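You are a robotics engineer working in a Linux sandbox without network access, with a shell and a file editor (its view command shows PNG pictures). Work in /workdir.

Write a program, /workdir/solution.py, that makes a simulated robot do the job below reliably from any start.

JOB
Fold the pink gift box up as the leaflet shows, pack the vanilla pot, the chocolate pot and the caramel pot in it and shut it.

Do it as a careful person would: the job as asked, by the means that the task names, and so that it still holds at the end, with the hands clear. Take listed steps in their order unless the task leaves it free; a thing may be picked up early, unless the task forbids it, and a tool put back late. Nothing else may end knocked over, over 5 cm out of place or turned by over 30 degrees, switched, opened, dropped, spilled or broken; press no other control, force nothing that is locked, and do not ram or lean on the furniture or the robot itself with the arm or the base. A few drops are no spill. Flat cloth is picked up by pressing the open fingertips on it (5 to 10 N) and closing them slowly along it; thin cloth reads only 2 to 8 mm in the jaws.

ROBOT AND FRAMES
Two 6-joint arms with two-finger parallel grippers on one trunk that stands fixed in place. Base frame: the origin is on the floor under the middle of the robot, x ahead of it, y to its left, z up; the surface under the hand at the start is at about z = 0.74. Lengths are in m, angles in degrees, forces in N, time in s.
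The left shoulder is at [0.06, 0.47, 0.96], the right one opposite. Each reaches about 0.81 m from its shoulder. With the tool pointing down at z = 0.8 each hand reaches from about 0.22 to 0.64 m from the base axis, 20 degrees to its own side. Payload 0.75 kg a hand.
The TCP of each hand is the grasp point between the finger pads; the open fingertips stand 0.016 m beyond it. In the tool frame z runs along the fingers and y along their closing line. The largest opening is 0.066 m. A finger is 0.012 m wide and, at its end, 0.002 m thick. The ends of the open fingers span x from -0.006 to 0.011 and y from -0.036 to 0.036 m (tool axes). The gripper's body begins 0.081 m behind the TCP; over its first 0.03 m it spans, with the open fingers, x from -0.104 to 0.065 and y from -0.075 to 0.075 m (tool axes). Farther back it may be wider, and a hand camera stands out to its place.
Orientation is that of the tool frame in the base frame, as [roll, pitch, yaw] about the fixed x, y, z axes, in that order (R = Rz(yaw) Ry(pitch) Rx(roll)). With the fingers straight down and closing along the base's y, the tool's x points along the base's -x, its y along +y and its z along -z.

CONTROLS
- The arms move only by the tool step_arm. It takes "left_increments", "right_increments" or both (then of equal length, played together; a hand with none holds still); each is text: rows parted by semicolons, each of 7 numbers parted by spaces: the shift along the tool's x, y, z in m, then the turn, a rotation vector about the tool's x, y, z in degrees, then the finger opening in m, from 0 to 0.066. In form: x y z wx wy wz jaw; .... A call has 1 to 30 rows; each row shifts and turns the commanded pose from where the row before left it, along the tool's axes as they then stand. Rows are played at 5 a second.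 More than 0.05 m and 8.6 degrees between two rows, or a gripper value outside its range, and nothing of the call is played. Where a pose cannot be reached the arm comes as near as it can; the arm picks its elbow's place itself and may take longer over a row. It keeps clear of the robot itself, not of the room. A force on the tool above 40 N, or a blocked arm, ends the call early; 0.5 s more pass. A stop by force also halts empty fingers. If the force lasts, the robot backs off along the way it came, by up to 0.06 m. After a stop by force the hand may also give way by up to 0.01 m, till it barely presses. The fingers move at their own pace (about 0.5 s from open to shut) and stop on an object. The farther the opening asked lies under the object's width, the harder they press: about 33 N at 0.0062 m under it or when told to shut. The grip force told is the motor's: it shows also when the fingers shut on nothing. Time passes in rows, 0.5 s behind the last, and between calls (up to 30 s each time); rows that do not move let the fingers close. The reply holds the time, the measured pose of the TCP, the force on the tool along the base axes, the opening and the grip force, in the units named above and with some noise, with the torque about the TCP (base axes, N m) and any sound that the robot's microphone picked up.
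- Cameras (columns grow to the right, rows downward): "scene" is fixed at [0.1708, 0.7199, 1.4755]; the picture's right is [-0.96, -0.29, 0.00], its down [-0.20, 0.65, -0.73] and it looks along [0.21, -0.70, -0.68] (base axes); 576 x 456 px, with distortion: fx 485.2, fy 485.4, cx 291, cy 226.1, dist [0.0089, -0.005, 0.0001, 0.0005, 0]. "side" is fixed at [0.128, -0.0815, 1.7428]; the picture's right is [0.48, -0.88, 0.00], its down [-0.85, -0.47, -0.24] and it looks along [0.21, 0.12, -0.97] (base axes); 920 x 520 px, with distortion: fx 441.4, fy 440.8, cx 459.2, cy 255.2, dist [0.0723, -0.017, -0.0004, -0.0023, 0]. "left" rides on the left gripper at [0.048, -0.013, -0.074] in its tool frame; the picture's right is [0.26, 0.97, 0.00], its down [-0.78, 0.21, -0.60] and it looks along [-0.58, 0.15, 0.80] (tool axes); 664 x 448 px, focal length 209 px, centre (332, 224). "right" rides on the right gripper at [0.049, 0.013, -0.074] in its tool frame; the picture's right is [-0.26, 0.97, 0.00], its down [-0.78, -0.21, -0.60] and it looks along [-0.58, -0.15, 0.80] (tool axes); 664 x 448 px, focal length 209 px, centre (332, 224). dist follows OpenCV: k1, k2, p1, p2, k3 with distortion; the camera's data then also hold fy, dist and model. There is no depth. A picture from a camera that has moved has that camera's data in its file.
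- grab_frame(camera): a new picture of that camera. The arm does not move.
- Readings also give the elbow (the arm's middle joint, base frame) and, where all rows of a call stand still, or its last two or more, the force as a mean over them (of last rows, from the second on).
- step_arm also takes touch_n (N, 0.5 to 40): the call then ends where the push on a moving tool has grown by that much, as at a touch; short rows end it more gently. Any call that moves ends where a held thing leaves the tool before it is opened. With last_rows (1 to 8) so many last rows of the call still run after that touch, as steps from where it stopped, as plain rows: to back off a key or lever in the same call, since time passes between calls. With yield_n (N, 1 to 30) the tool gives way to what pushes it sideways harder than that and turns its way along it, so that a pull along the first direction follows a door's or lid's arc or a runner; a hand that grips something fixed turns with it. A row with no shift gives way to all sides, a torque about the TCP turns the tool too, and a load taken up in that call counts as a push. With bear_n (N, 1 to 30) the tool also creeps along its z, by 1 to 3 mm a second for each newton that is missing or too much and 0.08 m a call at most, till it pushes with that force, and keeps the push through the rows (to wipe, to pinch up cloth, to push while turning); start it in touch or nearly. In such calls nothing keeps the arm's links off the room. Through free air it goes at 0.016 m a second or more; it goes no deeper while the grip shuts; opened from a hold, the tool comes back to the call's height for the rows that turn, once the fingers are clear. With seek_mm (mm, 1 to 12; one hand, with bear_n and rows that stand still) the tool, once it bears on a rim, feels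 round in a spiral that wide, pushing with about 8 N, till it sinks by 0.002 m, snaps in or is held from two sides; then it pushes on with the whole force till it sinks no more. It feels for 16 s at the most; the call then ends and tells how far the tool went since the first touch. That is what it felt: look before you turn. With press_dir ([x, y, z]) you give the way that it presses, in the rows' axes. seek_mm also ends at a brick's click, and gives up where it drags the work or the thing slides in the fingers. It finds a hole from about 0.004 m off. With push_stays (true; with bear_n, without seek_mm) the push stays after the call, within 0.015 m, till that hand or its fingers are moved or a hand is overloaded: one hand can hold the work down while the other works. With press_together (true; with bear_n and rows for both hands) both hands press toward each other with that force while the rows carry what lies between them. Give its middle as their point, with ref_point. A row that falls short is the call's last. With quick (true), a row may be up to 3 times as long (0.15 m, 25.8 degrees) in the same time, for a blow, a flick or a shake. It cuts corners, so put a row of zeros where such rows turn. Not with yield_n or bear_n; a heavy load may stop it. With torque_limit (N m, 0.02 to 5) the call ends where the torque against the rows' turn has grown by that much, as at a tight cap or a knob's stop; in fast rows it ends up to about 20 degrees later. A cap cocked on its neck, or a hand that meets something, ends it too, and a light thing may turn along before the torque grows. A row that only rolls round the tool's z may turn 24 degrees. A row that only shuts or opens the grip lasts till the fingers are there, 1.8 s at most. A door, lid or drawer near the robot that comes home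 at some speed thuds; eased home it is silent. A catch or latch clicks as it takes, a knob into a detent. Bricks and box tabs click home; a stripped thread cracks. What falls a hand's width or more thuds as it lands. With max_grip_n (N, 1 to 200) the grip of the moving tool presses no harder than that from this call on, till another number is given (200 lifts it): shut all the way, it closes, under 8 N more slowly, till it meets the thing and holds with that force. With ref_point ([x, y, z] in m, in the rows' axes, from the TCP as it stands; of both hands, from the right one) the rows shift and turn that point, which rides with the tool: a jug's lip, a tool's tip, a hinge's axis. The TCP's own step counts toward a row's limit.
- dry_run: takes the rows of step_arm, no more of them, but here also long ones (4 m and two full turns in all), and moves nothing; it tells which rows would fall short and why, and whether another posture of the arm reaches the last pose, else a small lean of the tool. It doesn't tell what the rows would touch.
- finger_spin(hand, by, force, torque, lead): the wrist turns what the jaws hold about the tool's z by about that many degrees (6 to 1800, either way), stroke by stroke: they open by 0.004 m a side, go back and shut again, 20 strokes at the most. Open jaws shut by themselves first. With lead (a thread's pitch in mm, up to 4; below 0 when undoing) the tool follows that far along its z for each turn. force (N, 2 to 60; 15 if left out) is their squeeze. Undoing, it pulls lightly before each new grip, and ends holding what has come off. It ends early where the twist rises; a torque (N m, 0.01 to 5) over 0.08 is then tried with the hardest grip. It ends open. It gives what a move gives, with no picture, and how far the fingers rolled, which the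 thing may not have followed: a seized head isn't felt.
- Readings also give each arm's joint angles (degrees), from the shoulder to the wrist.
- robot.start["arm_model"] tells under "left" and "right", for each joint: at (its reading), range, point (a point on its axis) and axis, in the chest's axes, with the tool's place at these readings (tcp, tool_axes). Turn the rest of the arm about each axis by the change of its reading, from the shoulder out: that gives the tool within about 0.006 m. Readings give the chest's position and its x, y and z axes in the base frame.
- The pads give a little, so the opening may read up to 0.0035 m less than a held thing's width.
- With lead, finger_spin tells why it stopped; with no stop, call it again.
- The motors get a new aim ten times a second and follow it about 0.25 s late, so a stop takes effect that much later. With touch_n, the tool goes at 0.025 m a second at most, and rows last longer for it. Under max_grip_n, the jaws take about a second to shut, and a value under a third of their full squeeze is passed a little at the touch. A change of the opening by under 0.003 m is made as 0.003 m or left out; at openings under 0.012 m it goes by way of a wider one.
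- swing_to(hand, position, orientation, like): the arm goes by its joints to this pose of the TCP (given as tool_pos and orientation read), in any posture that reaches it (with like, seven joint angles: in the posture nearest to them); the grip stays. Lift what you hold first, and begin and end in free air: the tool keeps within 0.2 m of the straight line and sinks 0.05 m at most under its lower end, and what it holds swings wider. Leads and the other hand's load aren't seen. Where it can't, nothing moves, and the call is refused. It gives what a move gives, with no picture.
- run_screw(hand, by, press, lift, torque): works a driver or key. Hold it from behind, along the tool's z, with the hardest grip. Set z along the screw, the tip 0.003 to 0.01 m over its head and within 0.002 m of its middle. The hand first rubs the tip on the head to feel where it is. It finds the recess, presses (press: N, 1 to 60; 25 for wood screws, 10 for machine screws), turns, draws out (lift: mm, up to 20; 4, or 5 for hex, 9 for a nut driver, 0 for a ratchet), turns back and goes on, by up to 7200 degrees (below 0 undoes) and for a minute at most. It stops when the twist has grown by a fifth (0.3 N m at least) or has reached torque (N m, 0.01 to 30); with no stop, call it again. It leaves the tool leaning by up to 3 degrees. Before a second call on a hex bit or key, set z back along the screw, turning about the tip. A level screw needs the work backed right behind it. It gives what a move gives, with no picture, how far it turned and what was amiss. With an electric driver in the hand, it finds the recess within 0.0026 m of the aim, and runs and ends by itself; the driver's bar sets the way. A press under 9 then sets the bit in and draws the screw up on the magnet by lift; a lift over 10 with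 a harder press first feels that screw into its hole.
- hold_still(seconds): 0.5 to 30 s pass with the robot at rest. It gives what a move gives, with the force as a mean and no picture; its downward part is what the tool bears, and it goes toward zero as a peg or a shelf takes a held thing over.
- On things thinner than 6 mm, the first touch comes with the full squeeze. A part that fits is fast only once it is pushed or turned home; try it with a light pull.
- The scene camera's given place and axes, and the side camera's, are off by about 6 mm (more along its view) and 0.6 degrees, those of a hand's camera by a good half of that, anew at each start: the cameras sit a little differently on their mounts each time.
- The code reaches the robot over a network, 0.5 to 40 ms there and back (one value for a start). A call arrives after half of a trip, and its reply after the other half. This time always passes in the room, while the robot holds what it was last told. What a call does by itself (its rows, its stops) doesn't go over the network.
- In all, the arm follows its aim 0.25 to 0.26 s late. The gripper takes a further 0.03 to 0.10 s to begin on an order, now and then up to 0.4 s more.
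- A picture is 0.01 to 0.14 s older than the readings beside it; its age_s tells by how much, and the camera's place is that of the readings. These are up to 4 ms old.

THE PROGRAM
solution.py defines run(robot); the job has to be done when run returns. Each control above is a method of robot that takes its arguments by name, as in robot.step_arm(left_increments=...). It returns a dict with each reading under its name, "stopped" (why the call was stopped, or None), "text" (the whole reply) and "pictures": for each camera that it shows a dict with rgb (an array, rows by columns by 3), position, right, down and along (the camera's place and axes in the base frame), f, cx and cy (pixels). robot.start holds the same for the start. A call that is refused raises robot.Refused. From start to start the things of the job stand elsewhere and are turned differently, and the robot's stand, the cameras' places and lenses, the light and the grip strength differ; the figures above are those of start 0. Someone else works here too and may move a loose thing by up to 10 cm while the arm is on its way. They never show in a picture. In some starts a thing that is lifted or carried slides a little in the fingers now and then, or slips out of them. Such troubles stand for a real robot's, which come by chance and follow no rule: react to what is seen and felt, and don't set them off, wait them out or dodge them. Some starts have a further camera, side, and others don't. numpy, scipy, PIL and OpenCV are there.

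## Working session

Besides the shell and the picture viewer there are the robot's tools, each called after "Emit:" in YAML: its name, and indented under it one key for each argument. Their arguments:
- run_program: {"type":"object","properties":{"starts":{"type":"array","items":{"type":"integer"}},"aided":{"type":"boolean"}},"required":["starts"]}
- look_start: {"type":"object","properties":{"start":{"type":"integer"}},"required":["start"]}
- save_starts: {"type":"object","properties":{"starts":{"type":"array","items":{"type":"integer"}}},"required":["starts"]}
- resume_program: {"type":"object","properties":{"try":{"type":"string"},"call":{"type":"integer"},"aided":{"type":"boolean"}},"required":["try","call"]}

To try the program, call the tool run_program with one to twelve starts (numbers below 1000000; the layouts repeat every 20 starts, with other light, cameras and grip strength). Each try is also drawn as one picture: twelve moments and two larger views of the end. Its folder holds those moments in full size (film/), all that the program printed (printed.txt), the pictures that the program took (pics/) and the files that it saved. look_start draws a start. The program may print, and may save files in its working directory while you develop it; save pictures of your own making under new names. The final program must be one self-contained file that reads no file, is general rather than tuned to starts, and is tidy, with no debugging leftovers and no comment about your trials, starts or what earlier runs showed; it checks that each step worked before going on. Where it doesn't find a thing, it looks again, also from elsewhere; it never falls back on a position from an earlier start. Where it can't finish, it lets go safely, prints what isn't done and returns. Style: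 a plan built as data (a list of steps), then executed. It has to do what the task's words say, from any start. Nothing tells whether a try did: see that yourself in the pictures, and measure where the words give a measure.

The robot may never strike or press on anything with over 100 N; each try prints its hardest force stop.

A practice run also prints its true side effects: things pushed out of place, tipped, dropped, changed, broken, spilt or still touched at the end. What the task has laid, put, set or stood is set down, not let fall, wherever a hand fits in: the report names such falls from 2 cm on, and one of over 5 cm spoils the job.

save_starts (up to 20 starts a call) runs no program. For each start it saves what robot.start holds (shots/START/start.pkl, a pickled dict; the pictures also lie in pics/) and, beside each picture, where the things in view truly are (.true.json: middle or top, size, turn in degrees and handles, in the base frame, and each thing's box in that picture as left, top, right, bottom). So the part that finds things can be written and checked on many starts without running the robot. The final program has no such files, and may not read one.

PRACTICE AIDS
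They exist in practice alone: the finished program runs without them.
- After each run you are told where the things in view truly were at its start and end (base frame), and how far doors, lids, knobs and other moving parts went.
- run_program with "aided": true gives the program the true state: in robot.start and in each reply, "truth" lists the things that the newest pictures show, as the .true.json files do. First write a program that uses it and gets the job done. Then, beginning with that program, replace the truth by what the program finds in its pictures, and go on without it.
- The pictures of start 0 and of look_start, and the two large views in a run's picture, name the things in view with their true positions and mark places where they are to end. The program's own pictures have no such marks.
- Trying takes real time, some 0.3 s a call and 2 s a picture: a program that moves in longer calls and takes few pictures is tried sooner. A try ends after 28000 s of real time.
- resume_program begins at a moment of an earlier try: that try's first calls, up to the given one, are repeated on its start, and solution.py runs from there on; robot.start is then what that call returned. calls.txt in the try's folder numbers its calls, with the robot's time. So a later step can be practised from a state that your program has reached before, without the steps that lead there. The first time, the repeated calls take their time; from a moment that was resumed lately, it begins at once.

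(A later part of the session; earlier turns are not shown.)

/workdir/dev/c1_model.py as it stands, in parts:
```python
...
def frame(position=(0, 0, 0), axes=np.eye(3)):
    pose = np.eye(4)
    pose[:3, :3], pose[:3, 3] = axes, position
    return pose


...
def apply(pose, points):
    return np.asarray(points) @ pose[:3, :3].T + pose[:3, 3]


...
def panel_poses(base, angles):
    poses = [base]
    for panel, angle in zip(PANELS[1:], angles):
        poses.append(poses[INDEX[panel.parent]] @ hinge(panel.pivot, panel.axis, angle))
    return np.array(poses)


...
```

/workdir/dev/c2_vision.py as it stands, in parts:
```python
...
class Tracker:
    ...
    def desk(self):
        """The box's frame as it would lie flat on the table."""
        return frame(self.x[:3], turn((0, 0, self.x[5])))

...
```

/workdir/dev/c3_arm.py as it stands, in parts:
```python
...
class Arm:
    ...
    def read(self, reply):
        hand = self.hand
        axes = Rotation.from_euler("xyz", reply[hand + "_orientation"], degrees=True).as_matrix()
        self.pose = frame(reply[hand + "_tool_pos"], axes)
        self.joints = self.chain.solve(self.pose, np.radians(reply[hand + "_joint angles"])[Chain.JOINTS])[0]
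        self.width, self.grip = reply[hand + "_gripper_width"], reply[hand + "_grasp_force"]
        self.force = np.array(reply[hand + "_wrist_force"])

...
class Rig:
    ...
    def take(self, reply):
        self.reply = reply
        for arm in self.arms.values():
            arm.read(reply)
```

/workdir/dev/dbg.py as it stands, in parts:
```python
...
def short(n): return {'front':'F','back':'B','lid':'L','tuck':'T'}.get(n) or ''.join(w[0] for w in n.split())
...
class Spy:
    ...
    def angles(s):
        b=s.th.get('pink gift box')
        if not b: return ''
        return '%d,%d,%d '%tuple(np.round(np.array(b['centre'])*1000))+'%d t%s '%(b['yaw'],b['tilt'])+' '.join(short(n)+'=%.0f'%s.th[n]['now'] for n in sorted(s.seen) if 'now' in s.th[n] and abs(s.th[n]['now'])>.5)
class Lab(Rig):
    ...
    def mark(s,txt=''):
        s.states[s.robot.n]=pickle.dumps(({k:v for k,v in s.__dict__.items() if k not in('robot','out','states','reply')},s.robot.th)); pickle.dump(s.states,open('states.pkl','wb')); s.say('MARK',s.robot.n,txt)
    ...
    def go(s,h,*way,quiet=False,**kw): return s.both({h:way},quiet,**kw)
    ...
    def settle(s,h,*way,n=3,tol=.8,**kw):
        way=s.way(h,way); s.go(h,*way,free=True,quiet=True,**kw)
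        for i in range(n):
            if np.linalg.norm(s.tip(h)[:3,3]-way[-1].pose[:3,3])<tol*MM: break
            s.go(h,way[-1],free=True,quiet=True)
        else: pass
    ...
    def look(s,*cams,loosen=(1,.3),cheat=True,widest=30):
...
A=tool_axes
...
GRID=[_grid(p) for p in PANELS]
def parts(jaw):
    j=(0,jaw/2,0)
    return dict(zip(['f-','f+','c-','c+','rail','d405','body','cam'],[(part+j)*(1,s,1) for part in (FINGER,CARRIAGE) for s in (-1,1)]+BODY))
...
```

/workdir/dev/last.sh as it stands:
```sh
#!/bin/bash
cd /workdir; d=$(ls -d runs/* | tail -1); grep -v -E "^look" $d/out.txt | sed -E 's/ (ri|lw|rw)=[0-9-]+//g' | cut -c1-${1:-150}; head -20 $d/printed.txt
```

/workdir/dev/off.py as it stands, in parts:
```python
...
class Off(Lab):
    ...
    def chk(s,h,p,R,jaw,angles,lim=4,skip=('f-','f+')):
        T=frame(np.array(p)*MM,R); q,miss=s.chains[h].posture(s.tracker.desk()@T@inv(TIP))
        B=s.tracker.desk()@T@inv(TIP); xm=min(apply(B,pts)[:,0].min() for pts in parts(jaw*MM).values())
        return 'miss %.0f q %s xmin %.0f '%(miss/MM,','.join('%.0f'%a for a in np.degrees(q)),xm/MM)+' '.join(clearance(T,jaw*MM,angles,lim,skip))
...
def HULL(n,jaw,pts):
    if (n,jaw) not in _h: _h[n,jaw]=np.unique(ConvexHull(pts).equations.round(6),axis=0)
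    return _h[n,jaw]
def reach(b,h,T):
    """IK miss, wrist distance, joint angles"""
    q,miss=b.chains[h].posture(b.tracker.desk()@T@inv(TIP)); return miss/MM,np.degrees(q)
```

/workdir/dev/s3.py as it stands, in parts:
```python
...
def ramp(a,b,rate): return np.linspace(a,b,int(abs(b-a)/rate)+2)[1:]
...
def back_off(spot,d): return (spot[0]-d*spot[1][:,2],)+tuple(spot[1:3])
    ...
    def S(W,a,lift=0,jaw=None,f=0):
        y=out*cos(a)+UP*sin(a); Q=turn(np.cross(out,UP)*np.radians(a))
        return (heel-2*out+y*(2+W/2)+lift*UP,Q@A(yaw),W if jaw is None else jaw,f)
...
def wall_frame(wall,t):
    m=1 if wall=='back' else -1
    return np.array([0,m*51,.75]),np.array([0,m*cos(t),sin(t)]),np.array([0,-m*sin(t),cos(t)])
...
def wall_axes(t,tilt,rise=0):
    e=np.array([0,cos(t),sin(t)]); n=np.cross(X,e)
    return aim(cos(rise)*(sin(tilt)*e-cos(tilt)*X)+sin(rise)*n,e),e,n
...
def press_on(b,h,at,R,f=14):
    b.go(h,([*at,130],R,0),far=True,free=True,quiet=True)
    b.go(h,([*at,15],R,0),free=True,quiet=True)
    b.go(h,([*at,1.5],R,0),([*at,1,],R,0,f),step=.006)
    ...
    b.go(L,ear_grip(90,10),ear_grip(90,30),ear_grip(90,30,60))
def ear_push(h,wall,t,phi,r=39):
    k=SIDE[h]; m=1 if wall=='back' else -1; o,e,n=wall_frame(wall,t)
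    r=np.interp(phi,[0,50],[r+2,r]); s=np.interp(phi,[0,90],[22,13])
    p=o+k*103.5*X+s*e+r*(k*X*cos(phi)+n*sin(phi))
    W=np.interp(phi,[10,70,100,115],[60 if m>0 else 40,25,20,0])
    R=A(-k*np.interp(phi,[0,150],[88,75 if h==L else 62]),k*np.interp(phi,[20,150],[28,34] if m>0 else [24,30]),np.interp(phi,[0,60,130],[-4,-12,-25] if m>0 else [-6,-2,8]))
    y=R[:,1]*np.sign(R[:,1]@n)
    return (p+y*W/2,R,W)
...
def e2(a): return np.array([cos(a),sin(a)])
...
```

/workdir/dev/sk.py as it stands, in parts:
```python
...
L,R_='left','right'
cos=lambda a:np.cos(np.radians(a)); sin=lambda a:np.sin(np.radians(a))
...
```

Emit:
resume_program:
  try: "047_start6"
  call: 115
  aided: true

```text
start 6: the program ran to its end; ended at 333 s after 16 calls; force stops 0; side effects: none; picture: runs/048_start6/film.png
truly, at the start (base frame, m): pink gift box middle [0.35, 0.163, 0.741], turned -108.0 degrees; vanilla pot middle [0.341, -0.184, 0.771], turned -87.0 degrees; pink gift box inside top [0.354, 0.161, 0.742], turned -108.0 degrees; chocolate pot middle [0.428, -0.161, 0.771], turned -75.0 degrees; caramel pot middle [0.515, -0.138, 0.771], turned -63.0 degrees; pink gift box front wall middle [0.275, 0.187, 0.741], turned to 0.0 degrees (shut 90.0, open 0.0); pink gift box back wall middle [0.425, 0.138, 0.741], turned to -0.0 degrees (shut 90.0, open 0.0); pink gift box right outer wall middle [0.308, 0.035, 0.741], turned to -0.0 degrees (shut 90.0, open 0.0); pink gift box right front ear middle [0.237, 0.068, 0.741], turned to -0.0 degrees (shut 90.0, open 0.0); pink gift box right back ear middle [0.384, 0.019, 0.741], turned to 0.0 degrees (shut 90.0, open 0.0); pink gift box right wall top middle [0.299, 0.007, 0.741], turned to -0.0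 degrees (shut 90.0, open 0.0); pot board middle [0.428, -0.161, 0.745], turned -75.0 degrees; pink gift box right inner wall middle [0.289, -0.022, 0.741], turned to -0.0 degrees (shut 90.0, open 0.0); pink gift box lid middle [0.499, 0.113, 0.741], turned to -0.0 degrees (shut 90.0, open 0.0); pink gift box left outer wall middle [0.392, 0.29, 0.741], turned to -0.0 degrees (shut 90.0, open 0.0); pink gift box right lid wing middle [0.463, 0.001, 0.741], turned to 0.0 degrees (shut 90.0, open 0.0)
truly, at the end (base frame, m): pink gift box middle [0.336, 0.181, 0.741], turned -99.0 degrees; vanilla pot middle [0.341, -0.184, 0.771], turned -87.0 degrees; pink gift box inside top [0.34, 0.18, 0.742], turned -99.0 degrees; chocolate pot middle [0.428, -0.161, 0.771], turned -75.0 degrees; caramel pot middle [0.515, -0.138, 0.771], turned -63.0 degrees; pink gift box left lid wing middle [0.4, 0.289, 0.848], turned to 19.6 degrees (shut 90.0, open 0.0); pink gift box left inner wall middle [0.365, 0.37, 0.754], turned to 24.3 degrees (shut 90.0, open 0.0); pink gift box left back ear middle [0.408, 0.297, 0.767], turned to -3.7 degrees (shut 90.0, open 0.0); pink gift box left wall top middle [0.361, 0.343, 0.742], turned to 1.3 degrees (shut 90.0, open 0.0); pink gift box left outer wall middle [0.357, 0.313, 0.741], turned to 0.7 degrees (shut 90.0, open 0.0); pink gift box left front ear middle [0.301, 0.313, 0.767], turned to -4.4 degrees (shut 90.0, open 0.0); pink gift box lid middle [0.389, 0.173, 0.847], turned to 1.2 degrees (shut 90.0, open 0.0); pink gift box right lid wing middle [0.371, 0.056, 0.848], turned to 0.2 degrees (shut 90.0, open 0.0); pink gift box back wall middle [0.388, 0.173, 0.769], turned to 88.0 degrees (shut 90.0, open 0.0); pink gift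 box right inner wall middle [0.307, -0.008, 0.752], turned to 23.8 degrees (shut 90.0, open 0.0); pink gift box tuck flap middle [0.39, 0.173, 0.922], turned to 0.3 degrees (shut 90.0, open 0.0)
truly, parts that move: pink gift box front wall turns from 90 (shut) to 0 (open) degrees: 0 at the start, 0 to 145.5 on the way, 85.6 at the end; pink gift box back wall turns from 90 (shut) to 0 (open) degrees: -0 at the start, -0.1 to 147.7 on the way, 88 at the end; pink gift box right outer wall turns from 90 (shut) to 0 (open) degrees: -0 at the start, -0.2 to 0.1 on the way, 0 at the end; pink gift box right front ear turns from 90 (shut) to 0 (open) degrees: -0 at the start, -17 to 0.1 on the way, -4.5 at the end; pink gift box right back ear turns from 90 (shut) to 0 (open) degrees: 0 at the start, 0 to 0.1 on the way, 0.1 at the end; pink gift box right wall top turns from 90 (shut) to 0 (open) degrees: -0 at the start, -0.3 to 8.5 on the way, 1.2 at the end; pink gift box right inner wall turns from 90 (shut) to 0 (open) degrees: -0 at the start, -0 to 49.7 on the way, 23.8 at the end; pink gift box lid turns from 90 (shut) to 0 (open) degrees: -0 at the start, -0.3 to 6.7 on the way, 1.2 at the end
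```

```bash
/workdir/dev/last.sh 130; grep ^look /workdir/runs/048*/out.txt
```

```text
122 l -134,66,22 e 0.1,-0.0,0.4 F -1,3,-0 j1.0/27 | 350,176,741 -92 t0 B=54 F=86 lbe=-1 lfe=-4 li=24 lt=1
123 l -134,51,27 e -1.0,0.1,0.9 F -1,5,-4 j1.0/28 | 353,175,743 -90 t1 B=89 F=86 lbe=-2 lfe=-4 li=24 lo=1 lt=1
124 l -134,38,23 e -1.1,-1.0,1.0 F 1,3,3 j1.0/28 | 351,175,746 -91 t3 B=118 F=86 lbe=-3 lfe=-4 li=24 lo=2 lt=1
125 l -133,37,24 e -0.8,-0.1,0.4 F -1,4,-5 j1.0/28 | 345,178,741 -95 t0 B=134 F=86 lbe=-12 lfe=-4 li=24 lo=1 lt=1
126 l -132,36,25 e -1.1,-0.1,1.1 F 0,3,-3 j1.0/28 | 346,179,741 -95 t0 B=143 F=86 lbe=-20 lfe=-4 li=24 lo=1 lt=1
127 l -131,35,25 e -2.4,0.6,1.1 F 1,4,6 j1.4/28 | 345,179,742 -95 t1 B=145 F=86 lbe=-22 lfe=-4 li=24 lo=1 lt=1 L=1
MARK 127 
130 l -134,51,27 e -1.9,-0.2,0.2 F 0,-5,4 j1.0/28 | 337,180,748 -99 t3 B=90 F=86 lbe=2 lfe=-4 li=24 lo=2 lt=1 L=1
131 l -176,51,69 e -1.2,1.3,-0.8 F 1,-1,-4 j29.9/0 | 336,181,741 -99 t0 B=88 lbe=-4 lfe=-4 li=24 lo=1 lt=1 L=1
MARK 131 
look 117 left 169/195 box 346.3,182.3,739.8 -92.3 -181.9,91.0,65.5 | 348,178,741 -93 t0 B=45 lfe=-4 li=24 lt=1 lw=20 L=1 ri=24 rt=1
look 129 left 49/67 box 338.4,182.3,740.0 -96.5 -134.2,33.1,25.6 | 339,180,741 -97 t0 B=148 F=86 lbe=-22 lfe=-4 li=24 lo=1 lt=1 lw=20 L=1 ri=24
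```

```bash
cd /workdir/dev; cat > t1.py <<'EOF'
import sys; sys.path.insert(0,'/workdir/dev')
from off import *
from s3 import *
b=Off('048',131,(.346,.176,-92))
ang={'back':90,'front':88,'left inner':24,'left wing':19,'right inner':24}
for h,at,R in ((R_,(75,0),(180,22,-18)),(R_,(65,0),(180,22,-14)),(R_,(65,-8),(-70,22,-16)),(L,(-45,0),(70,-12,-4)),(L,(-55,-5),(180,0,-10)),(L,(-55,-5),(180,-10,-8)),(L,(-55,-14),(90,-10,-10)),(L,(-55,-18),(90,-5,-7))):
    print(h,at,R,b.chk(h,(*at,1.5),A(*R),0,ang,lim=12))
for h in HANDS:
  for wall in ('back','front'):
    for phi in (-14,30,70,100,132):
        p,R,W=ear_push(h,wall,88,phi); a=dict(ang); a[f'{h} {wall} ear']=max(phi,0)
        if wall=='front': a[f'{h} back ear']=80
        print(h,wall,phi,b.chk(h,p,R,W,a,lim=5))
EOF
python t1.py
```

```text
right (75, 0) (180, 22, -18) miss 0 q 67,55,66,-16,33,-100 xmin 191 f-/fl -0 f+/fl -1 c-/F 8 c-/rfe 10 c+/F 8 c+/rfe 7
right (65, 0) (180, 22, -14) miss 0 q 66,57,60,-7,37,-107 xmin 200 f-/fl -0 f+/fl -0 c+/rfe 12 cam/L 8 cam/rw 7
right (65, -8) (-70, 22, -16) miss 0 q 67,56,63,-12,35,147 xmin 226 f-/fl -0 f-/F -4 f+/fl -1 c-/F -1 c-/rfe 1 rail/L 8 rail/rw 4
left (-45, 0) (70, -12, -4) miss 0 q 36,25,123,20,23,86 xmin 261 f-/fl 0 f+/fl -1 rail/L -13 rail/lw 10 d405/lw -9 body/lw 2
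left (-55, -5) (180, 0, -10) miss 0 q 44,25,123,-16,26,-124 xmin 209 f-/fl -0 f+/fl -0 cam/L 8
left (-55, -5) (180, -10, -8) miss 0 q 39,23,127,11,18,-153 xmin 215 f-/fl -0 f+/fl 0 cam/L 5 cam/lw 5
left (-55, -14) (90, -10, -10) miss 0 q 40,22,130,8,14,120 xmin 238 f-/fl 0 f+/fl -1 f+/F 1 c+/F 4 rail/L 6 rail/lw 4
left (-55, -18) (90, -5, -7) miss 0 q 41,23,126,-1,22,131 xmin 240 f-/fl 0 f+/fl -0 f+/F 0 c+/F 9 rail/L 5 rail/lw 4
left back -14 miss 0 q 8,23,128,55,34,46 xmin 300 cam/lw -12
left back 30 miss 0 q 10,21,136,71,29,28 xmin 267 f-/lbe -2
left back 70 miss 0 q 14,21,141,97,26,1 xmin 250 f-/lbe -2 rail/lw -2
left back 100 miss 0 q 19,23,143,122,28,-22 xmin 242 f-/lbe -2 f+/lfe -2 c+/lfe 3 rail/lw -5
left back 132 miss 0 q 23,25,142,136,31,-36 xmin 252 f-/lbe -2 f+/lbe -1 rail/lw -12
left front -14 miss 0 q 14,13,145,66,24,38 xmin 222 
left front 30 miss 0 q 13,17,138,57,28,45 xmin 252 f+/lfe -1
left front 70 miss 0 q 15,21,132,54,32,47 xmin 270 f-/lbe -0 f+/lfe -2 c-/lw -1 rail/lw -10
left front 100 miss 0 q 17,24,128,52,36,50 xmin 276 f-/lbe -8 f+/lfe -2 c-/lw -4 rail/lw -12 body/lw 3
left front 132 miss 0 q 20,25,128,53,39,49 xmin 263 f-/lfe -2 f-/lbe -1 f+/lfe -3 rail/L -6 rail/lw -12
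right back -14 miss 0 q 53,45,82,25,30,124 xmin 287 cam/rw 0
right back 30 miss 0 q 57,43,88,20,22,125 xmin 254 f+/rbe -1
right back 70 miss 0 q 61,45,87,5,15,134 xmin 239 f+/rbe -2 rail/rw 3
right back 100 miss 0 q 64,47,84,-20,12,155 xmin 232 f-/rfe -4 f+/rbe -3 c-/rfe 3 rail/rw 5
right back 132 miss 0 q 64,50,79,-41,13,169 xmin 245 f-/rbe -0 f+/rbe -2 rail/rw -4
right front -14 miss 0 q 63,39,91,11,26,144 xmin 210 
right front 30 miss 0 q 59,43,84,16,30,132 xmin 240 f-/rfe -1 rail/rw 1
right front 70 miss 0 q 58,48,76,22,35,120 xmin 258 f-/rfe -1 f+/rbe -3 rail/rw -12
right front 100 miss 0 q 57,52,68,27,41,112 xmin 265 f-/rfe -2 f+/rbe -8 rail/L 2 rail/rw -12
right front 132 miss 0 q 58,55,64,31,43,105 xmin 254 f-/rfe -3 f+/rfe -1 f+/rbe 1 rail/L -8 rail/rw -12
```

```bash
cd /workdir/dev; cat >> off.py <<'EOF'
class Fast:
    """quick margins against a fixed box state"""
    def __init__(s,angles,skip=()):
        P=panel_poses(np.eye(4),np.radians([angles.get(p.name,0) for p in PANELS[1:]]))
        s.all=np.vstack([apply(q,g) for q,g in zip(P,GRID)]); s.id=np.concatenate([[i]*len(g) for i,g in enumerate(GRID)])
        s.keep=~np.isin(s.id,[INDEX[n] for n in skip])
    def __call__(s,tip,jaw):
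        T=tip@inv(TIP); loc=apply(inv(T),s.all); near=(np.abs(loc[:,0]+.02)<.11)&(np.abs(loc[:,1])<.1)&(loc[:,2]<.04)&(loc[:,2]>-.21); best=(25,'','')
        for n,pts in parts(jaw*MM).items():
            E=HULL(n,jaw,pts); W=apply(T,pts)/MM; k=near&s.keep if n[0]=='f' else near
            if n[0]!='f':
                best=min(best,(W[:,2].min(),n,'table'))
                if W[:,0].max()>235: best=min(best,(np.maximum(W[:,2]-55,255-W[:,0]).min(),n,'pots'))
            if k.any():
                d=(loc[k]@E[:,:3].T+E[:,3]).max(1); i=d.argmin(); best=min(best,(d[i]/MM-.75,n,short(PANELS[s.id[k][i]].name)))
        return best
def joints_ok(b,h,T,jaw):
    miss,q=reach(b,h,T); B=b.tracker.desk()@T@inv(TIP); xm=min(apply(B,pts)[:,0].min() for pts in parts(jaw*MM).values())/MM
    return miss<.5 and abs(q[4])>14 and abs(q[3])<165 and abs(q[5])<165 and q[1]<65 and xm>182,q.round().astype(int).tolist(),round(xm)
EOF
cat > t1.py <<'EOF'
import sys; sys.path.insert(0,'/workdir/dev')
from off import *
from s3 import *
import itertools
b=Off('048',131,(.346,.176,-92))
ang={'back':90,'front':88,'left inner':24,'left wing':19,'right inner':24}
for h in HANDS:
  k=SIDE[h]
  for wall in ('front','back'):
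    phi=150; a=dict(ang); a[f'{h} {wall} ear']=phi
    if wall=='back': a[f'{h} front ear']=90
    F=Fast(a,skip=[f'{h} {wall} ear']); o,e,n=wall_frame(wall,89); res=[]
    for r,s in ((36,30),):
      d=k*X*cos(phi)+n*sin(phi); out=k*X*sin(phi)-n*cos(phi); p=o+k*103.5*X+s*e+r*d+3*out
      for yaw,lu,lv in itertools.product(range(-180,180,15),range(15,70,10),range(-40,21,10)):
        R=A(yaw,k*lu,lv)
        if -R[:,2]@out<sin(22): continue
        T=frame(p*MM,R); m=F(T,0)
        if m[0]>3:
            ok,q,xm=joints_ok(b,h,T,0)
            if ok: res.append((round(m[0]),m[1:],yaw,lu,lv,q,xm))
    print(h,wall,len(res))
    for r in sorted(res,reverse=True)[:7]: print('  ',*r)
EOF
time python t1.py
```

```text
left front 2
   4 ('rail', 'li') 15 55 0 [9, 31, 137, 88, 55, -59] 254
   4 ('body', 'lw') 0 55 10 [8, 33, 130, 75, 59, -59] 270
left back 10
   5 ('cam', 'F') -60 15 -40 [42, 21, 142, -150, 27, 128] 222
   4 ('f-', 'lfe') 150 15 -40 [42, 21, 143, 28, -29, 160] 197
   4 ('f-', 'lfe') -75 15 -40 [42, 21, 142, -150, 27, 113] 226
   4 ('f-', 'lfe') -120 15 -40 [43, 21, 143, -150, 28, 69] 202
   4 ('f-', 'lfe') -135 15 -40 [43, 21, 143, -150, 28, 54] 197
   4 ('f+', 'lfe') 60 15 -40 [41, 21, 143, -152, 28, -110] 219
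   4 ('f+', 'lfe') 45 15 -40 [41, 21, 143, -152, 28, -126] 220
right front 2
   4 ('rail', 'ri') -15 55 0 [58, 48, 89, 107, 26, -23] 243
   4 ('rail', 'ri') -165 55 10 [55, 50, 85, 93, 35, 144] 216
right back 17
   6 ('d405', 'rw') -30 15 -30 [68, 57, 56, -32, 46, 119] 238
   5 ('rail', 'rw') -135 25 -30 [67, 52, 70, -40, 28, -125] 217
   5 ('cam', 'F') 60 15 -40 [72, 58, 58, -49, 46, 43] 213
   4 ('rail', 'ri') -15 55 -20 [58, 50, 88, 152, 18, -73] 276
   4 ('f-', 'rfe') -45 15 -40 [71, 58, 60, -50, 45, 149] 211
   4 ('f-', 'rfe') -60 15 -40 [71, 57, 60, -50, 45, 164] 212
   4 ('f+', 'rfe') 135 15 -40 [72, 59, 58, -49, 46, -31] 190
real	0m6.275s
user	0m6.281s
sys	0m0.100s
```

```bash
cd /workdir/dev; cat >> s3.py <<'EOF'
def lid_grip(t,al,W=0,out=0,u=-84,s=20,tilt=40):
    R,e,n=wall_axes(al,tilt); o,ew,_=wall_frame('back',t)
    return (o+55.8*ew+u*X+s*e-out*R[:,2],R,W)
HOLD={R_:((75,-8),A(180,22,-10)),L:((-55,-8),A(180,0,-8))}
def hold(b,h,f=14): press_on(b,h,*HOLD[h],f)
def unhold(b,h):
    at,R=HOLD[h]; k=SIDE[h]
    b.go(h,([*at,1.5],R,0),back_off(([*at,1.5],R,0),70),([k*200,-40,150],R,0),([k*290,-40,170],R,0),quiet=True)
def overfold_lid(b,t0=52,top=151,lean=-65):
    b.go(L,lid_grip(t0,t0,50,110),far=True,free=True,quiet=True); b.look(L,loosen=(2,1))
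    b.settle(L,lid_grip(t0,t0,50,80),n=1); hold(b,R_,18)
    b.settle(L,lid_grip(t0,t0,50),n=1)
    b.go(L,*[lid_grip(t0,t0,W) for W in (35,20,10,0,0,0)],max_grip_n=200)
    al=lambda t:np.interp(t,[t0,120,top],[t0,120+lean+5,top+lean])
    for a,c in ((t0,75),(75,90),(90,105),(105,120)):
        b.go(L,*[lid_grip(t,al(t)) for t in ramp(a,c,3)])
    b.mark(); unhold(b,R_)
    for a,c in ((120,121),(121,135),(135,145),(145,top)):
        b.go(L,*[lid_grip(t,al(t)) for t in ramp(a,c,3)])
    b.take(b.robot.hold_still(seconds=8)); b.look(L)
    end=90+lean*.6
    for a,c in ((top,120),(120,90)):
        b.go(L,*[lid_grip(t,np.interp(t,[90,top],[end,top+lean])) for t in ramp(a,c,3)])
    b.go(L,lid_grip(90,end,10),lid_grip(90,end,30),lid_grip(90,end,30,100))
EOF
cat > t1.py <<'EOF'
import sys; sys.path.insert(0,'/workdir/dev')
from off import *
from s3 import *
b=Off('046',113,(.346,.176,-92))
for t,al in ((52,52),(90,56),(120,60),(151,86),(90,51)):
    ang={'back':t,'lid':al-t,'front':88,'left inner':24,'right inner':24}
    p,R,W=lid_grip(t,al); print(t,p,b.chk(L,p,R,W,ang,lim=10),'|',b.chk(R_,(*HOLD[R_][0],1.5),HOLD[R_][1],0,ang,lim=8))
EOF
python t1.py; cd ..; cat > solution.py <<'EOF'
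import sys; sys.path.insert(0,'/workdir/dev')
from s3 import *
def run(robot):
    b=Lab(robot,('047',115))
    overfold_lid(b); b.mark()
EOF
```

```text
52 [-84.   97.7  60.5] miss 0 q 6,48,86,53,84,87 xmin 414 f-/L -1 f-/lw 0 f+/L -1 f+/lw 0 c-/lw 7 c+/lw 7 cam/T 10 cam/lw 7 | miss 0 q 65,55,63,-1,37,-113 xmin 201 f-/fl -0 f+/fl -0
90 [-84.   62.2  73.1] miss 0 q 6,40,99,54,78,80 xmin 373 f-/L -1 f-/lw 0 f+/L -1 f+/lw 0 c-/lw 7 c+/lw 7 cam/T 10 cam/lw 7 | miss 0 q 65,55,63,-1,37,-113 xmin 201 f-/fl -0 f+/fl -0
120 [-84.   33.1  66.4] miss 0 q 7,36,108,56,73,72 xmin 339 f-/L -1 f-/lw 0 f+/L -1 f+/lw 0 c-/lw 7 c+/lw 7 cam/T 10 cam/lw 7 | miss 0 q 65,55,63,-1,37,-113 xmin 201 f-/fl -0 f+/fl -0 cam/L 6 cam/rw 1
151 [-84.    3.6  47.8] miss 0 q 8,27,129,73,53,35 xmin 284 f-/L -1 f-/lw 0 f+/L -1 f+/lw 0 c-/lw 7 c+/lw 7 cam/T 10 cam/lw 7 | miss 0 q 65,55,63,-1,37,-113 xmin 201 f-/fl -0 f+/fl -0 c-/L 7 c-/rw 7 c+/rw 5 rail/L 6 rail/rw 4 body/rw 6 cam/L -8 cam/T 2 cam/rw -9
90 [-84.   63.6  72.1] miss 0 q 6,42,95,53,82,85 xmin 381 f-/L -1 f-/lw 0 f+/L -1 f+/lw 0 c-/lw 7 c+/lw 7 cam/T 10 cam/lw 7 | miss 0 q 65,55,63,-1,37,-113 xmin 201 f-/fl -0 f+/fl -0
```

Emit:
resume_program:
  try: "047_start6"
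  call: 115
  aided: true

```text
start 6: the program ran to its end; ended at 325 s after 24 calls; force stops 0; side effects: none; picture: runs/049_start6/film.png
truly, at the start (base frame, m): pink gift box middle [0.35, 0.163, 0.741], turned -108.0 degrees; vanilla pot middle [0.341, -0.184, 0.771], turned -87.0 degrees; pink gift box inside top [0.354, 0.161, 0.742], turned -108.0 degrees; chocolate pot middle [0.428, -0.161, 0.771], turned -75.0 degrees; caramel pot middle [0.515, -0.138, 0.771], turned -63.0 degrees; pink gift box front wall middle [0.275, 0.187, 0.741], turned to 0.0 degrees (shut 90.0, open 0.0); pink gift box back wall middle [0.425, 0.138, 0.741], turned to -0.0 degrees (shut 90.0, open 0.0); pink gift box right outer wall middle [0.308, 0.035, 0.741], turned to -0.0 degrees (shut 90.0, open 0.0); pink gift box right front ear middle [0.237, 0.068, 0.741], turned to -0.0 degrees (shut 90.0, open 0.0); pink gift box right back ear middle [0.384, 0.019, 0.741], turned to 0.0 degrees (shut 90.0, open 0.0); pink gift box right wall top middle [0.299, 0.007, 0.741], turned to -0.0 degrees (shut 90.0, open 0.0); pot board middle [0.428, -0.161, 0.745], turned -75.0 degrees; pink gift box right inner wall middle [0.289, -0.022, 0.741], turned to -0.0 degrees (shut 90.0, open 0.0); pink gift box lid middle [0.499, 0.113, 0.741], turned to -0.0 degrees (shut 90.0, open 0.0); pink gift box left outer wall middle [0.392, 0.29, 0.741], turned to -0.0 degrees (shut 90.0, open 0.0); pink gift box right lid wing middle [0.463, 0.001, 0.741], turned to 0.0 degrees (shut 90.0, open 0.0)
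truly, at the end (base frame, m): pink gift box middle [0.352, 0.175, 0.741], turned -93.0 degrees; vanilla pot middle [0.341, -0.184, 0.771], turned -87.0 degrees; pink gift box inside top [0.356, 0.175, 0.742], turned -93.0 degrees; chocolate pot middle [0.428, -0.161, 0.771], turned -75.0 degrees; caramel pot middle [0.515, -0.138, 0.771], turned -63.0 degrees; pink gift box left lid wing middle [0.451, 0.288, 0.836], turned to 11.7 degrees (shut 90.0, open 0.0); pink gift box left back ear middle [0.414, 0.298, 0.767], turned to -1.3 degrees (shut 90.0, open 0.0); pink gift box left inner wall middle [0.361, 0.366, 0.753], turned to 24.3 degrees (shut 90.0, open 0.0); pink gift box left wall top middle [0.36, 0.339, 0.741], turned to 0.9 degrees (shut 90.0, open 0.0); pink gift box left outer wall middle [0.359, 0.309, 0.741], turned to 0.0 degrees (shut 90.0, open 0.0); pink gift box lid middle [0.448, 0.17, 0.832], turned to -34.3 degrees (shut 90.0, open 0.0); pink gift box tuck flap middle [0.5, 0.168, 0.885], turned to 0.3 degrees (shut 90.0, open 0.0); pink gift box left front ear middle [0.304, 0.303, 0.767], turned to -4.5 degrees (shut 90.0, open 0.0); pink gift box right inner wall middle [0.343, -0.016, 0.753], turned to 24.0 degrees (shut 90.0, open 0.0); pink gift box back wall middle [0.408, 0.172, 0.769], turned to 79.9 degrees (shut 90.0, open 0.0); pink gift box right front ear middle [0.292, 0.052, 0.767], turned to -4.5 degrees (shut 90.0, open 0.0)
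truly, parts that move: pink gift box front wall turns from 90 (shut) to 0 (open) degrees: 0 at the start, 0 to 85.9 on the way, 85.9 at the end; pink gift box back wall turns from 90 (shut) to 0 (open) degrees: -0 at the start, -0 to 145.4 on the way, 79.9 at the end; pink gift box right outer wall turns from 90 (shut) to 0 (open) degrees: -0 at the start, -0 to 0.1 on the way, 0.1 at the end; pink gift box right front ear turns from 90 (shut) to 0 (open) degrees: -0 at the start, -4.5 to -0 on the way, -4.5 at the end; pink gift box right back ear turns from 90 (shut) to 0 (open) degrees: 0 at the start, 0 to 0.1 on the way, 0.1 at the end; pink gift box right wall top turns from 90 (shut) to 0 (open) degrees: -0 at the start, -0 to 1.2 on the way, 1.2 at the end; pink gift box right inner wall turns from 90 (shut) to 0 (open) degrees: -0 at the start, -0 to 24 on the way, 24 at the end; pink gift box lid turns from 90 (shut) to 0 (open) degrees: -0 at the start, -58.8 to 1.4 on the way, -34.3 at the end
```

```bash
/workdir/dev/last.sh 130; grep ^look /workdir/runs/049*/out.txt
```

```text
122 r 75,-8,1 e 0.2,0.3,-0.9 F 3,-2,21 j0.0/22 | 348,177,741 -93 t0 B=45 F=86 L=1 rfe=-4 rt=1
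125 l -84,98,60 e -0.4,1.0,-0.1 F 0,-2,1 j1.0/28 | 348,177,741 -93 t0 B=50 F=86 L=1 rfe=-4 rt=1
126 l -84,77,71 e -0.3,3.5,0.6 F 1,11,-6 j1.0/28 | 347,177,741 -92 t0 B=69 F=86 L=-12 rfe=-4 rt=1
127 l -84,62,73 e -1.9,5.0,1.3 F 1,12,-4 j1.0/28 | 345,178,741 -91 t0 B=78 F=86 L=-19 rfe=-4 rt=1
128 l -84,47,72 e -2.0,6.4,4.7 F 1,11,-3 j1.0/28 | 345,178,741 -91 t0 B=90 F=86 L=-29 rfe=-4 rt=1
129 l -84,33,66 e -1.4,8.2,8.7 F -1,9,4 j1.0/28 | 345,178,741 -91 t0 B=103 F=86 L=-41 rfe=-4 rt=1
MARK 129 
131 l -84,32,66 e -0.9,3.2,6.6 F -2,2,15 j1.0/28 | 343,178,741 -92 t0 B=109 F=86 lfe=-4 li=24 lt=1 L=-49
132 l -84,18,59 e -0.3,3.7,10.9 F -3,1,11 j1.0/28 | 343,179,741 -92 t0 B=120 F=86 lfe=-4 li=24 lt=1 L=-49
133 l -84,8,53 e 0.5,2.3,6.5 F -1,3,4 j1.0/28 | 348,178,741 -93 t0 B=140 F=86 lbe=-1 lfe=-4 li=24 lt=1 L=-59
134 l -84,4,48 e 0.6,3.2,7.8 F -1,0,8 j1.0/28 | 348,178,741 -93 t0 B=144 F=86 lbe=-6 lfe=-4 li=24 lt=1 L=-59
137 l -84,31,68 e -1.5,1.2,1.1 F 0,-5,5 j1.0/28 | 352,176,741 -94 t0 B=123 F=86 lbe=-1 lfe=-4 li=24 lt=1 L=-55
138 l -84,64,72 e -1.9,2.9,1.5 F 0,-6,6 j1.0/28 | 353,175,741 -93 t0 B=92 F=86 lbe=-1 lfe=-4 li=24 lt=1 L=-41
139 l -161,104,122 e -1.9,0.9,-1.2 F 1,-8,1 j29.9/0 | 352,175,741 -93 t0 B=80 lbe=-1 lfe=-4 li=24 lt=1 L=-34 rfe=-4
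MARK 139 
look 117 left 282/315 box 346.7,182.1,739.9 -92.8 -168.0,135.9,117.6 | 348,178,741 -93 t0 B=45 li=24 lt=1 lw=20 L=1 rfe=-4 ri=24 rt=1
look 136 left 120/161 box 347.6,178.1,739.9 -92.9 -87.5,6.2,55.4 | 349,178,741 -94 t0 B=145 F=86 lbe=-10 lfe=-4 li=24 lt=1 lw=6 L=-59 ri=24
```

```bash
cd /workdir/dev; cat > t1.py <<'EOF'
import sys; sys.path.insert(0,'/workdir/dev')
from off import *
from s3 import *
import itertools
b=Off('048',131,(.346,.176,-92))
ang={'back':90,'front':90,'left inner':24,'left wing':19,'right inner':24}
PH=(-35,0,30,60,80,95,110,125,145)
def spot(h,wall,phi,R,W,r=38,s=32):
    k=SIDE[h]; o,e,n=wall_frame(wall,90); d=k*X*cos(phi)+n*sin(phi); out=k*X*sin(phi)-n*cos(phi)
    y=R[:,1]*np.sign(R[1,1])
    return frame((o+k*103.5*X+s*e+r*d+4*out-y*W/2)*MM,R)
for h in HANDS:
  k=SIDE[h]
  for wall in ('back','front'):
    Fs={}
    for phi in PH:
        a=dict(ang); a[f'{h} {wall} ear']=phi
        if wall=='front': a[f'{h} back ear']=88
        else: a[f'{h} front ear']=-15
        Fs[phi]=Fast(a,skip=[f'{h} {wall} ear'])
    res=[]
    for yaw,lu,lv in itertools.product((-120,-105,-90,-75,-60,60,75,90,105,120),range(25,61,5),range(-20,6,5)):
        R=A(yaw,k*lu,lv); worst=(99,); Ws=[]
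        for phi in PH[::-1]:
            opts=[(Fs[phi](spot(h,wall,phi,R,W),W),-W) for W in ((0,20,40,64) if wall=='back' else (0,))]
            m,W=max(opts); Ws.insert(0,-W); worst=min(worst,m+(phi,))
            if worst[0]<2: break
        if worst[0]>=2:
            J=[joints_ok(b,h,spot(h,wall,phi,R,W),W) for phi,W in zip(PH[::4],Ws[::4])]
            if all(j[0] for j in J): res.append((round(worst[0]),worst[1:],yaw,lu,lv,Ws,J[0][1][3:],J[-1][1][3:]))
    print(h,wall,len(res))
    for r in sorted(res,reverse=True)[:6]: print('  ',*r)
EOF
time python t1.py
```

```text
left back 0
left front 0
right back 0
right front 0
real	0m11.687s
user	0m11.723s
sys	0m0.120s
```

```bash
cd /workdir/dev; cat > t2.py <<'EOF'
exec(open('t1.py').read().split('for h in HANDS:')[0])
for h,yaw in ((L,90),(R_,90)):
  k=SIDE[h]
  for wall in ('back','front'):
    for phi in PH:
        a=dict(ang); a[f'{h} {wall} ear']=phi
        if wall=='front': a[f'{h} back ear']=88
        else: a[f'{h} front ear']=-15
        F=Fast(a,skip=[f'{h} {wall} ear']); R=A(yaw,k*42,-13 if wall=='back' else -4)
        print(h,wall,phi,*['%d:%.0f %s/%s'%(W,*F(spot(h,wall,phi,R,W),W)) for W in ((0,20,40,64) if wall=='back' else (0,))],joints_ok(b,h,spot(h,wall,phi,R,0),0)[1:] if phi in(-35,145) else '')
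EOF
python t2.py
```

```text
left back -35 0:-3 cam/lw 20:-3 cam/lw 40:-3 cam/lw 64:-3 cam/lw ([3, 28, 125, 79, 42, 22], 328)
left back 0 0:5 cam/lw 20:5 cam/lw 40:5 cam/lw 64:6 cam/lw 
left back 30 0:5 cam/lw 20:5 cam/lw 40:13 cam/lw 64:9 f+/lfe 
left back 60 0:8 cam/lw 20:13 f-/lw 40:13 f+/lfe 64:-7 f+/lfe 
left back 80 0:8 c-/lw 20:8 c-/lw 40:4 f+/lfe 64:-4 f+/lfe 
left back 95 0:7 rail/lw 20:7 rail/lw 40:-0 f+/lfe 64:-2 f+/lfe 
left back 110 0:-0 rail/lw 20:-0 rail/lw 40:-3 f+/lfe 64:-2 f+/F 
left back 125 0:-7 rail/lw 20:-7 rail/lw 40:-7 rail/lw 64:-3 f+/F 
left back 145 0:-13 rail/lw 20:-13 rail/lw 40:-13 rail/lw 64:-11 rail/lw ([15, 25, 135, 97, 37, 13], 276)
left front -35 0:21 f+/F ([3, 18, 151, 85, 42, 10], 194)
left front 0 0:25 / 
left front 30 0:24 f-/lo 
left front 60 0:20 f+/lbe 
left front 80 0:13 rail/lw 
left front 95 0:6 rail/lw 
left front 110 0:-1 rail/lw 
left front 125 0:-7 rail/lw 
left front 145 0:-8 rail/lw ([15, 22, 139, 87, 40, 23], 242)
right back -35 0:7 f+/rw 20:11 f+/rw 40:11 cam/pots 64:8 cam/pots ([50, 45, 86, 64, 16, -96], 315)
right back 0 0:10 cam/pots 20:11 cam/pots 40:11 cam/pots 64:8 cam/pots 
right back 30 0:13 f-/rw 20:13 cam/pots 40:11 cam/pots 64:8 cam/pots 
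right back 60 0:15 cam/pots 20:13 cam/pots 40:11 cam/pots 64:-7 f+/rfe 
right back 80 0:10 rail/rw 20:10 rail/rw 40:4 f+/rfe 64:-4 f+/rfe 
right back 95 0:4 rail/rw 20:4 rail/rw 40:-0 f+/rfe 64:-2 f+/rfe 
right back 110 0:-3 rail/rw 20:-3 rail/rw 40:-3 f+/rfe 64:-2 f+/F 
right back 125 0:-10 rail/rw 20:-8 rail/rw 40:-3 f+/rfe 64:-4 f+/F 
right back 145 0:-11 rail/rw 20:-11 rail/rw 40:-8 rail/rw 64:-7 f+/F ([59, 49, 79, 42, 12, -67], 267)
right front -35 0:20 cam/pots ([64, 36, 104, 93, 13, -113], 180)
right front 0 0:11 cam/pots 
right front 30 0:14 cam/pots 
right front 60 0:16 rail/rw 
right front 80 0:7 rail/rw 
right front 95 0:-0 rail/rw 
right front 110 0:-4 rail/rw 
right front 125 0:-0 rail/rw 
right front 145 0:3 f+/F ([61, 46, 83, 53, 18, -73], 232)
```

```bash
cd /workdir/dev; sed -i "s/ang={'back':90,'front':90,/ang={'back':86,'lid':-33,'front':90,/; s/'left wing':19/'left wing':12/" t1.py; sed -i "s/for W in ((0,20,40,64) if wall=='back' else (0,))\]/for W in (0,)]/; s/range(25,61,5),range(-20,6,5)/range(15,56,5),range(-20,6,5)/; s/PH=(-35,0,30,60,80,95,110,125,145)/PH=(-35,0,30,60,80,95,110,130,150)/" t1.py; time python t1.py
```

```text
left back 48
   11 ('cam', 'lw', -35) 120 35 -20 [0, 0, 0, 0, 0, 0, 0, 0, 0] [92, 32, 40] [114, 28, 29]
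   11 ('cam', 'lw', -35) 105 35 -20 [0, 0, 0, 0, 0, 0, 0, 0, 0] [92, 32, 25] [114, 28, 14]
   10 ('rail', 'lw', 150) -60 45 -20 [0, 0, 0, 0, 0, 0, 0, 0, 0] [94, 44, -145] [113, 41, -154]
   9 ('f-', 'lw', -35) -60 40 -20 [0, 0, 0, 0, 0, 0, 0, 0, 0] [93, 38, -142] [114, 34, -152]
   8 ('f-', 'lw', -35) 75 40 -20 [0, 0, 0, 0, 0, 0, 0, 0, 0] [93, 38, -8] [114, 35, -18]
   8 ('f-', 'lw', -35) 60 45 -20 [0, 0, 0, 0, 0, 0, 0, 0, 0] [94, 44, -25] [113, 41, -35]
left front 123
   9 ('rail', 'lw', 110) -90 15 5 [0, 0, 0, 0, 0, 0, 0, 0, 0] [31, 32, -94] [27, 36, -83]
   8 ('f-', 'F', 150) -90 20 5 [0, 0, 0, 0, 0, 0, 0, 0, 0] [41, 32, -107] [37, 35, -94]
   8 ('f+', 'F', 150) 90 20 5 [0, 0, 0, 0, 0, 0, 0, 0, 0] [41, 32, 71] [37, 35, 84]
   8 ('f+', 'F', 150) 90 15 5 [0, 0, 0, 0, 0, 0, 0, 0, 0] [31, 32, 84] [27, 36, 95]
   7 ('rail', 'lw', 110) 90 25 5 [0, 0, 0, 0, 0, 0, 0, 0, 0] [50, 34, 59] [47, 35, 72]
   7 ('rail', 'lw', 110) -90 25 5 [0, 0, 0, 0, 0, 0, 0, 0, 0] [50, 34, -120] [46, 36, -106]
right back 0
right front 89
   9 ('f-', 'rbe', 110) 90 15 5 [0, 0, 0, 0, 0, 0, 0, 0, 0] [14, 49, -32] [12, 67, -29]
   8 ('f-', 'F', 150) -90 20 5 [0, 0, 0, 0, 0, 0, 0, 0, 0] [20, 41, 142] [16, 55, 146]
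   8 ('f-', 'F', 150) -90 15 5 [0, 0, 0, 0, 0, 0, 0, 0, 0] [14, 48, 147] [12, 65, 150]
   8 ('f+', 'F', 150) 90 20 5 [0, 0, 0, 0, 0, 0, 0, 0, 0] [19, 42, -37] [16, 57, -33]
   7 ('f-', 'rbe', 110) 105 35 5 [0, 0, 0, 0, 0, 0, 0, 0, 0] [51, 25, -85] [37, 35, -70]
   7 ('f-', 'rbe', 110) 105 30 5 [0, 0, 0, 0, 0, 0, 0, 0, 0] [37, 29, -70] [28, 41, -60]
real	0m50.955s
user	0m51.071s
sys	0m0.080s
```

```bash
cd /workdir/dev; cat > t2.py <<'EOF'
exec(open('t1.py').read().split('for h in HANDS:')[0])
def show(h,wall,f):
    k=SIDE[h]; out=[]
    for phi in PH:
        a=dict(ang); a[f'{h} {wall} ear']=phi
        if wall=='front': a[f'{h} back ear']=88
        else: a[f'{h} front ear']=-15
        F=Fast(a,skip=[f'{h} {wall} ear']); R=f(phi); T=spot(h,wall,phi,R,0); ok,q,xm=joints_ok(b,h,T,0)
        out.append('%.0f %s/%s'%F(T,0)+(' %s x%d'%(str([q[1]]+q[3:]).replace(' ',''),xm) if phi in(-35,60,150) or not ok else ''))
    print(h,wall,' | '.join(out))
I=np.interp
show(R_,'back',lambda p:A(90,I(p,[0,90],[30,22]),I(p,[0,130],[0,-20])))
show(R_,'back',lambda p:A(60,I(p,[0,90],[30,22]),I(p,[0,130],[0,-20])))
show(R_,'back',lambda p:A(100,I(p,[0,90],[32,18]),I(p,[0,130],[-3,-22])))
show(R_,'front',lambda p:A(100,I(p,[0,90],[25,22]),I(p,[0,130],[0,3])))
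show(L,'back',lambda p:A(110,-36,I(p,[0,130],[-10,-20])))
show(L,'front',lambda p:A(90,-20,I(p,[0,130],[0,4])))
EOF
python t2.py
```

```text
right back -4 f-/rw [51,28,42,-57] x340 | 1 f-/rw | 16 f-/rw | 21 f-/ro [45,7,32,-35] x267 | 21 f-/ro | 20 f-/ro | 20 f-/f | 21 f-/f | 16 f+/B [54,-15,38,-14] x258
right back -6 f+/rw [52,28,42,-27] x339 | 9 f-/rw | 17 f-/rw | 22 f-/rw [45,8,32,-5] x265 | 24 f+/B | 25 f+/B | 23 c+/rfe | 19 c+/F | 15 f-/L [54,-15,38,16] x257
right back -9 f-/rw [49,30,36,-69] x330 | 5 f-/rw | 21 cam/pots | 21 f-/ro [45,0,32,-38] x258 | 21 f-/ro | 21 f-/ro | 20 f-/ro | 21 f-/f | 16 f+/B [57,-19,44,-21] x251
right front 23 f-/F [39,19,30,-48] x185 | 25 / | 25 f-/ro | 24 f-/rbe [45,19,41,-51] x244 | 15 f-/rbe | 10 f-/rbe | 8 f-/rbe | 13 f-/rbe | 9 f+/F [55,16,52,-44] x240
left back 4 cam/lw [26,69,38,55] x329 | 13 cam/lw | 24 cam/lw | 23 f+/B [20,91,34,32] x265 | 23 f-/lo | 23 f-/f | 21 d405/li | 11 d405/li | 13 d405/li [22,114,29,19] x264
left front 22 f+/F [9,47,26,65] x200 | 25 / | 25 / | 21 f-/lbe [16,38,33,73] x259 | 12 f-/lbe | 10 f-/lbe | 9 f-/lbe | 12 rail/lw | 7 f+/F [18,38,34,83] x253
```

```bash
cd /workdir/dev; python - <<'EOF'
s=open('s3.py').read()
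i=s.index('def ear_push('); j=s.index('def e2(')
s=s[:i]+'''I=np.interp
def ear_push(h,wall,t,phi,gap=0):
    k=SIDE[h]; o,e,n=wall_frame(wall,t)
    d=k*X*cos(phi)+n*sin(phi); out=k*X*sin(phi)-n*cos(phi)
    p=o+k*103.5*X+I(phi,[0,150],[29,25])*e+I(phi,[0,50],[41,38])*d+(4.5+gap)*out
    if wall=='front': R=A(95,k*22,I(phi,[0,130],[0,4]))
    elif h==L: R=A(105,-I(phi,[0,60],[40,36]),I(phi,[0,130],[-10,-20]))
    else: R=A(70,I(phi,[0,90],[36,22]),I(phi,[0,130],[0,-20]))
    return (p,R,0)
def fold_ear(b,h,wall,top=150):
    t=b.robot.th[wall]['now']; p0=b.robot.th[f'{h} {wall} ear']['now']; S=lambda phi,gap=0:ear_push(h,wall,t,phi,gap); k=SIDE[h]
    b.go(h,back_off(S(p0,10),70)[:2]+(66,),far=True,free=True,quiet=True)
    b.look(h,loosen=(2,1))
    b.settle(h,back_off(S(p0,10),40),n=0); b.settle(h,S(p0,10),n=1)
    for a,c in ((p0,60),(60,100),(100,top)):
        if not b.go(h,*[S(x) for x in ramp(a,c,8)],free=True): return
    b.take(b.robot.hold_still(seconds=8))
    b.go(h,*[S(a) for a in ramp(top,90,8)],S(90,8),back_off(S(90,8),70),free=True)
'''+s[j:]
s=s.replace("L:((-55,-8),A(180,0,-8))","L:((-55,0),A(90,-8,-3))")
open('s3.py','w').write(s)
EOF
cd ..; cat > solution.py <<'EOF'
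import sys; sys.path.insert(0,'/workdir/dev')
from s3 import *
def run(robot):
    b=Lab(robot,('049',139))
    b.go(L,([-220,20,170],A(90,-30,0),66),free=True,quiet=True)
    hold(b,R_); b.mark()
    fold_ear(b,L,'back'); b.mark(); fold_ear(b,L,'front'); b.mark()
    unhold(b,R_); hold(b,L); b.mark()
    fold_ear(b,R_,'back'); b.mark(); fold_ear(b,R_,'front'); b.mark()
EOF
```

```text
(no output)
```

Emit:
resume_program:
  try: "049_start6"
  call: 139
  aided: true

```text
start 6: the program ran to its end; ended at 432 s after 48 calls; force stops 0; side effects: gift box is still touched; picture: runs/050_start6/film.png
truly, at the start (base frame, m): pink gift box middle [0.35, 0.163, 0.741], turned -108.0 degrees; vanilla pot middle [0.341, -0.184, 0.771], turned -87.0 degrees; pink gift box inside top [0.354, 0.161, 0.742], turned -108.0 degrees; chocolate pot middle [0.428, -0.161, 0.771], turned -75.0 degrees; caramel pot middle [0.515, -0.138, 0.771], turned -63.0 degrees; pink gift box front wall middle [0.275, 0.187, 0.741], turned to 0.0 degrees (shut 90.0, open 0.0); pink gift box back wall middle [0.425, 0.138, 0.741], turned to -0.0 degrees (shut 90.0, open 0.0); pink gift box right outer wall middle [0.308, 0.035, 0.741], turned to -0.0 degrees (shut 90.0, open 0.0); pink gift box right front ear middle [0.237, 0.068, 0.741], turned to -0.0 degrees (shut 90.0, open 0.0); pink gift box right back ear middle [0.384, 0.019, 0.741], turned to 0.0 degrees (shut 90.0, open 0.0); pink gift box right wall top middle [0.299, 0.007, 0.741], turned to -0.0 degrees (shut 90.0, open 0.0); pot board middle [0.428, -0.161, 0.745], turned -75.0 degrees; pink gift box right inner wall middle [0.289, -0.022, 0.741], turned to -0.0 degrees (shut 90.0, open 0.0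); pink gift box lid middle [0.499, 0.113, 0.741], turned to -0.0 degrees (shut 90.0, open 0.0); pink gift box left outer wall middle [0.392, 0.29, 0.741], turned to -0.0 degrees (shut 90.0, open 0.0); pink gift box right lid wing middle [0.463, 0.001, 0.741], turned to 0.0 degrees (shut 90.0, open 0.0)
truly, at the end (base frame, m): pink gift box middle [0.352, 0.175, 0.741], turned -93.0 degrees; vanilla pot middle [0.341, -0.184, 0.771], turned -87.0 degrees; pink gift box inside top [0.356, 0.175, 0.742], turned -93.0 degrees; chocolate pot middle [0.428, -0.161, 0.771], turned -75.0 degrees; caramel pot middle [0.515, -0.138, 0.771], turned -63.0 degrees; pink gift box left front ear middle [0.322, 0.282, 0.772], turned to 83.8 degrees (shut 90.0, open 0.0); pink gift box left back ear middle [0.397, 0.278, 0.774], turned to 84.3 degrees (shut 90.0, open 0.0); pink gift box left outer wall middle [0.359, 0.309, 0.741], turned to 0.0 degrees (shut 90.0, open 0.0); pink gift box front wall middle [0.295, 0.178, 0.768], turned to 76.8 degrees (shut 90.0, open 0.0); pink gift box back wall middle [0.413, 0.172, 0.767], turned to 68.4 degrees (shut 90.0, open 0.0); pink gift box right front ear middle [0.312, 0.072, 0.772], turned to 88.1 degrees (shut 90.0, open 0.0); pink gift box left wall top middle [0.36, 0.339, 0.741], turned to 0.8 degrees (shut 90.0, open 0.0); pink gift box right back ear middle [0.387, 0.068, 0.774], turned to 87.1 degrees (shut 90.0, open 0.0); pink gift box right inner wall middle [0.343, -0.016, 0.753], turned to 23.9 degrees (shut 90.0, open 0.0); pink gift box right outer wall middle [0.346, 0.041, 0.741], turned to 0.0 degrees (shut 90.0, open 0.0); pink gift box right wall top middle [0.344, 0.011, 0.741], turned to 1.0 degrees (shut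 90.0, open 0.0)
truly, parts that move: pink gift box front wall turns from 90 (shut) to 0 (open) degrees: 0 at the start, 0 to 90.7 on the way, 76.8 at the end; pink gift box back wall turns from 90 (shut) to 0 (open) degrees: -0 at the start, -0 to 145.4 on the way, 68.4 at the end; pink gift box right outer wall turns from 90 (shut) to 0 (open) degrees: -0 at the start, -0 to 0.1 on the way, 0 at the end; pink gift box right front ear turns from 90 (shut) to 0 (open) degrees: -0 at the start, -4.5 to 148.6 on the way, 88.1 at the end; pink gift box right back ear turns from 90 (shut) to 0 (open) degrees: 0 at the start, -1.3 to 147.2 on the way, 87.1 at the end; pink gift box right wall top turns from 90 (shut) to 0 (open) degrees: -0 at the start, -0 to 1.2 on the way, 1 at the end; pink gift box right inner wall turns from 90 (shut) to 0 (open) degrees: -0 at the start, -0 to 24 on the way, 23.9 at the end; pink gift box lid turns from 90 (shut) to 0 (open) degrees: -0 at the start, -58.8 to 1.4 on the way, -33.9 at the end
```

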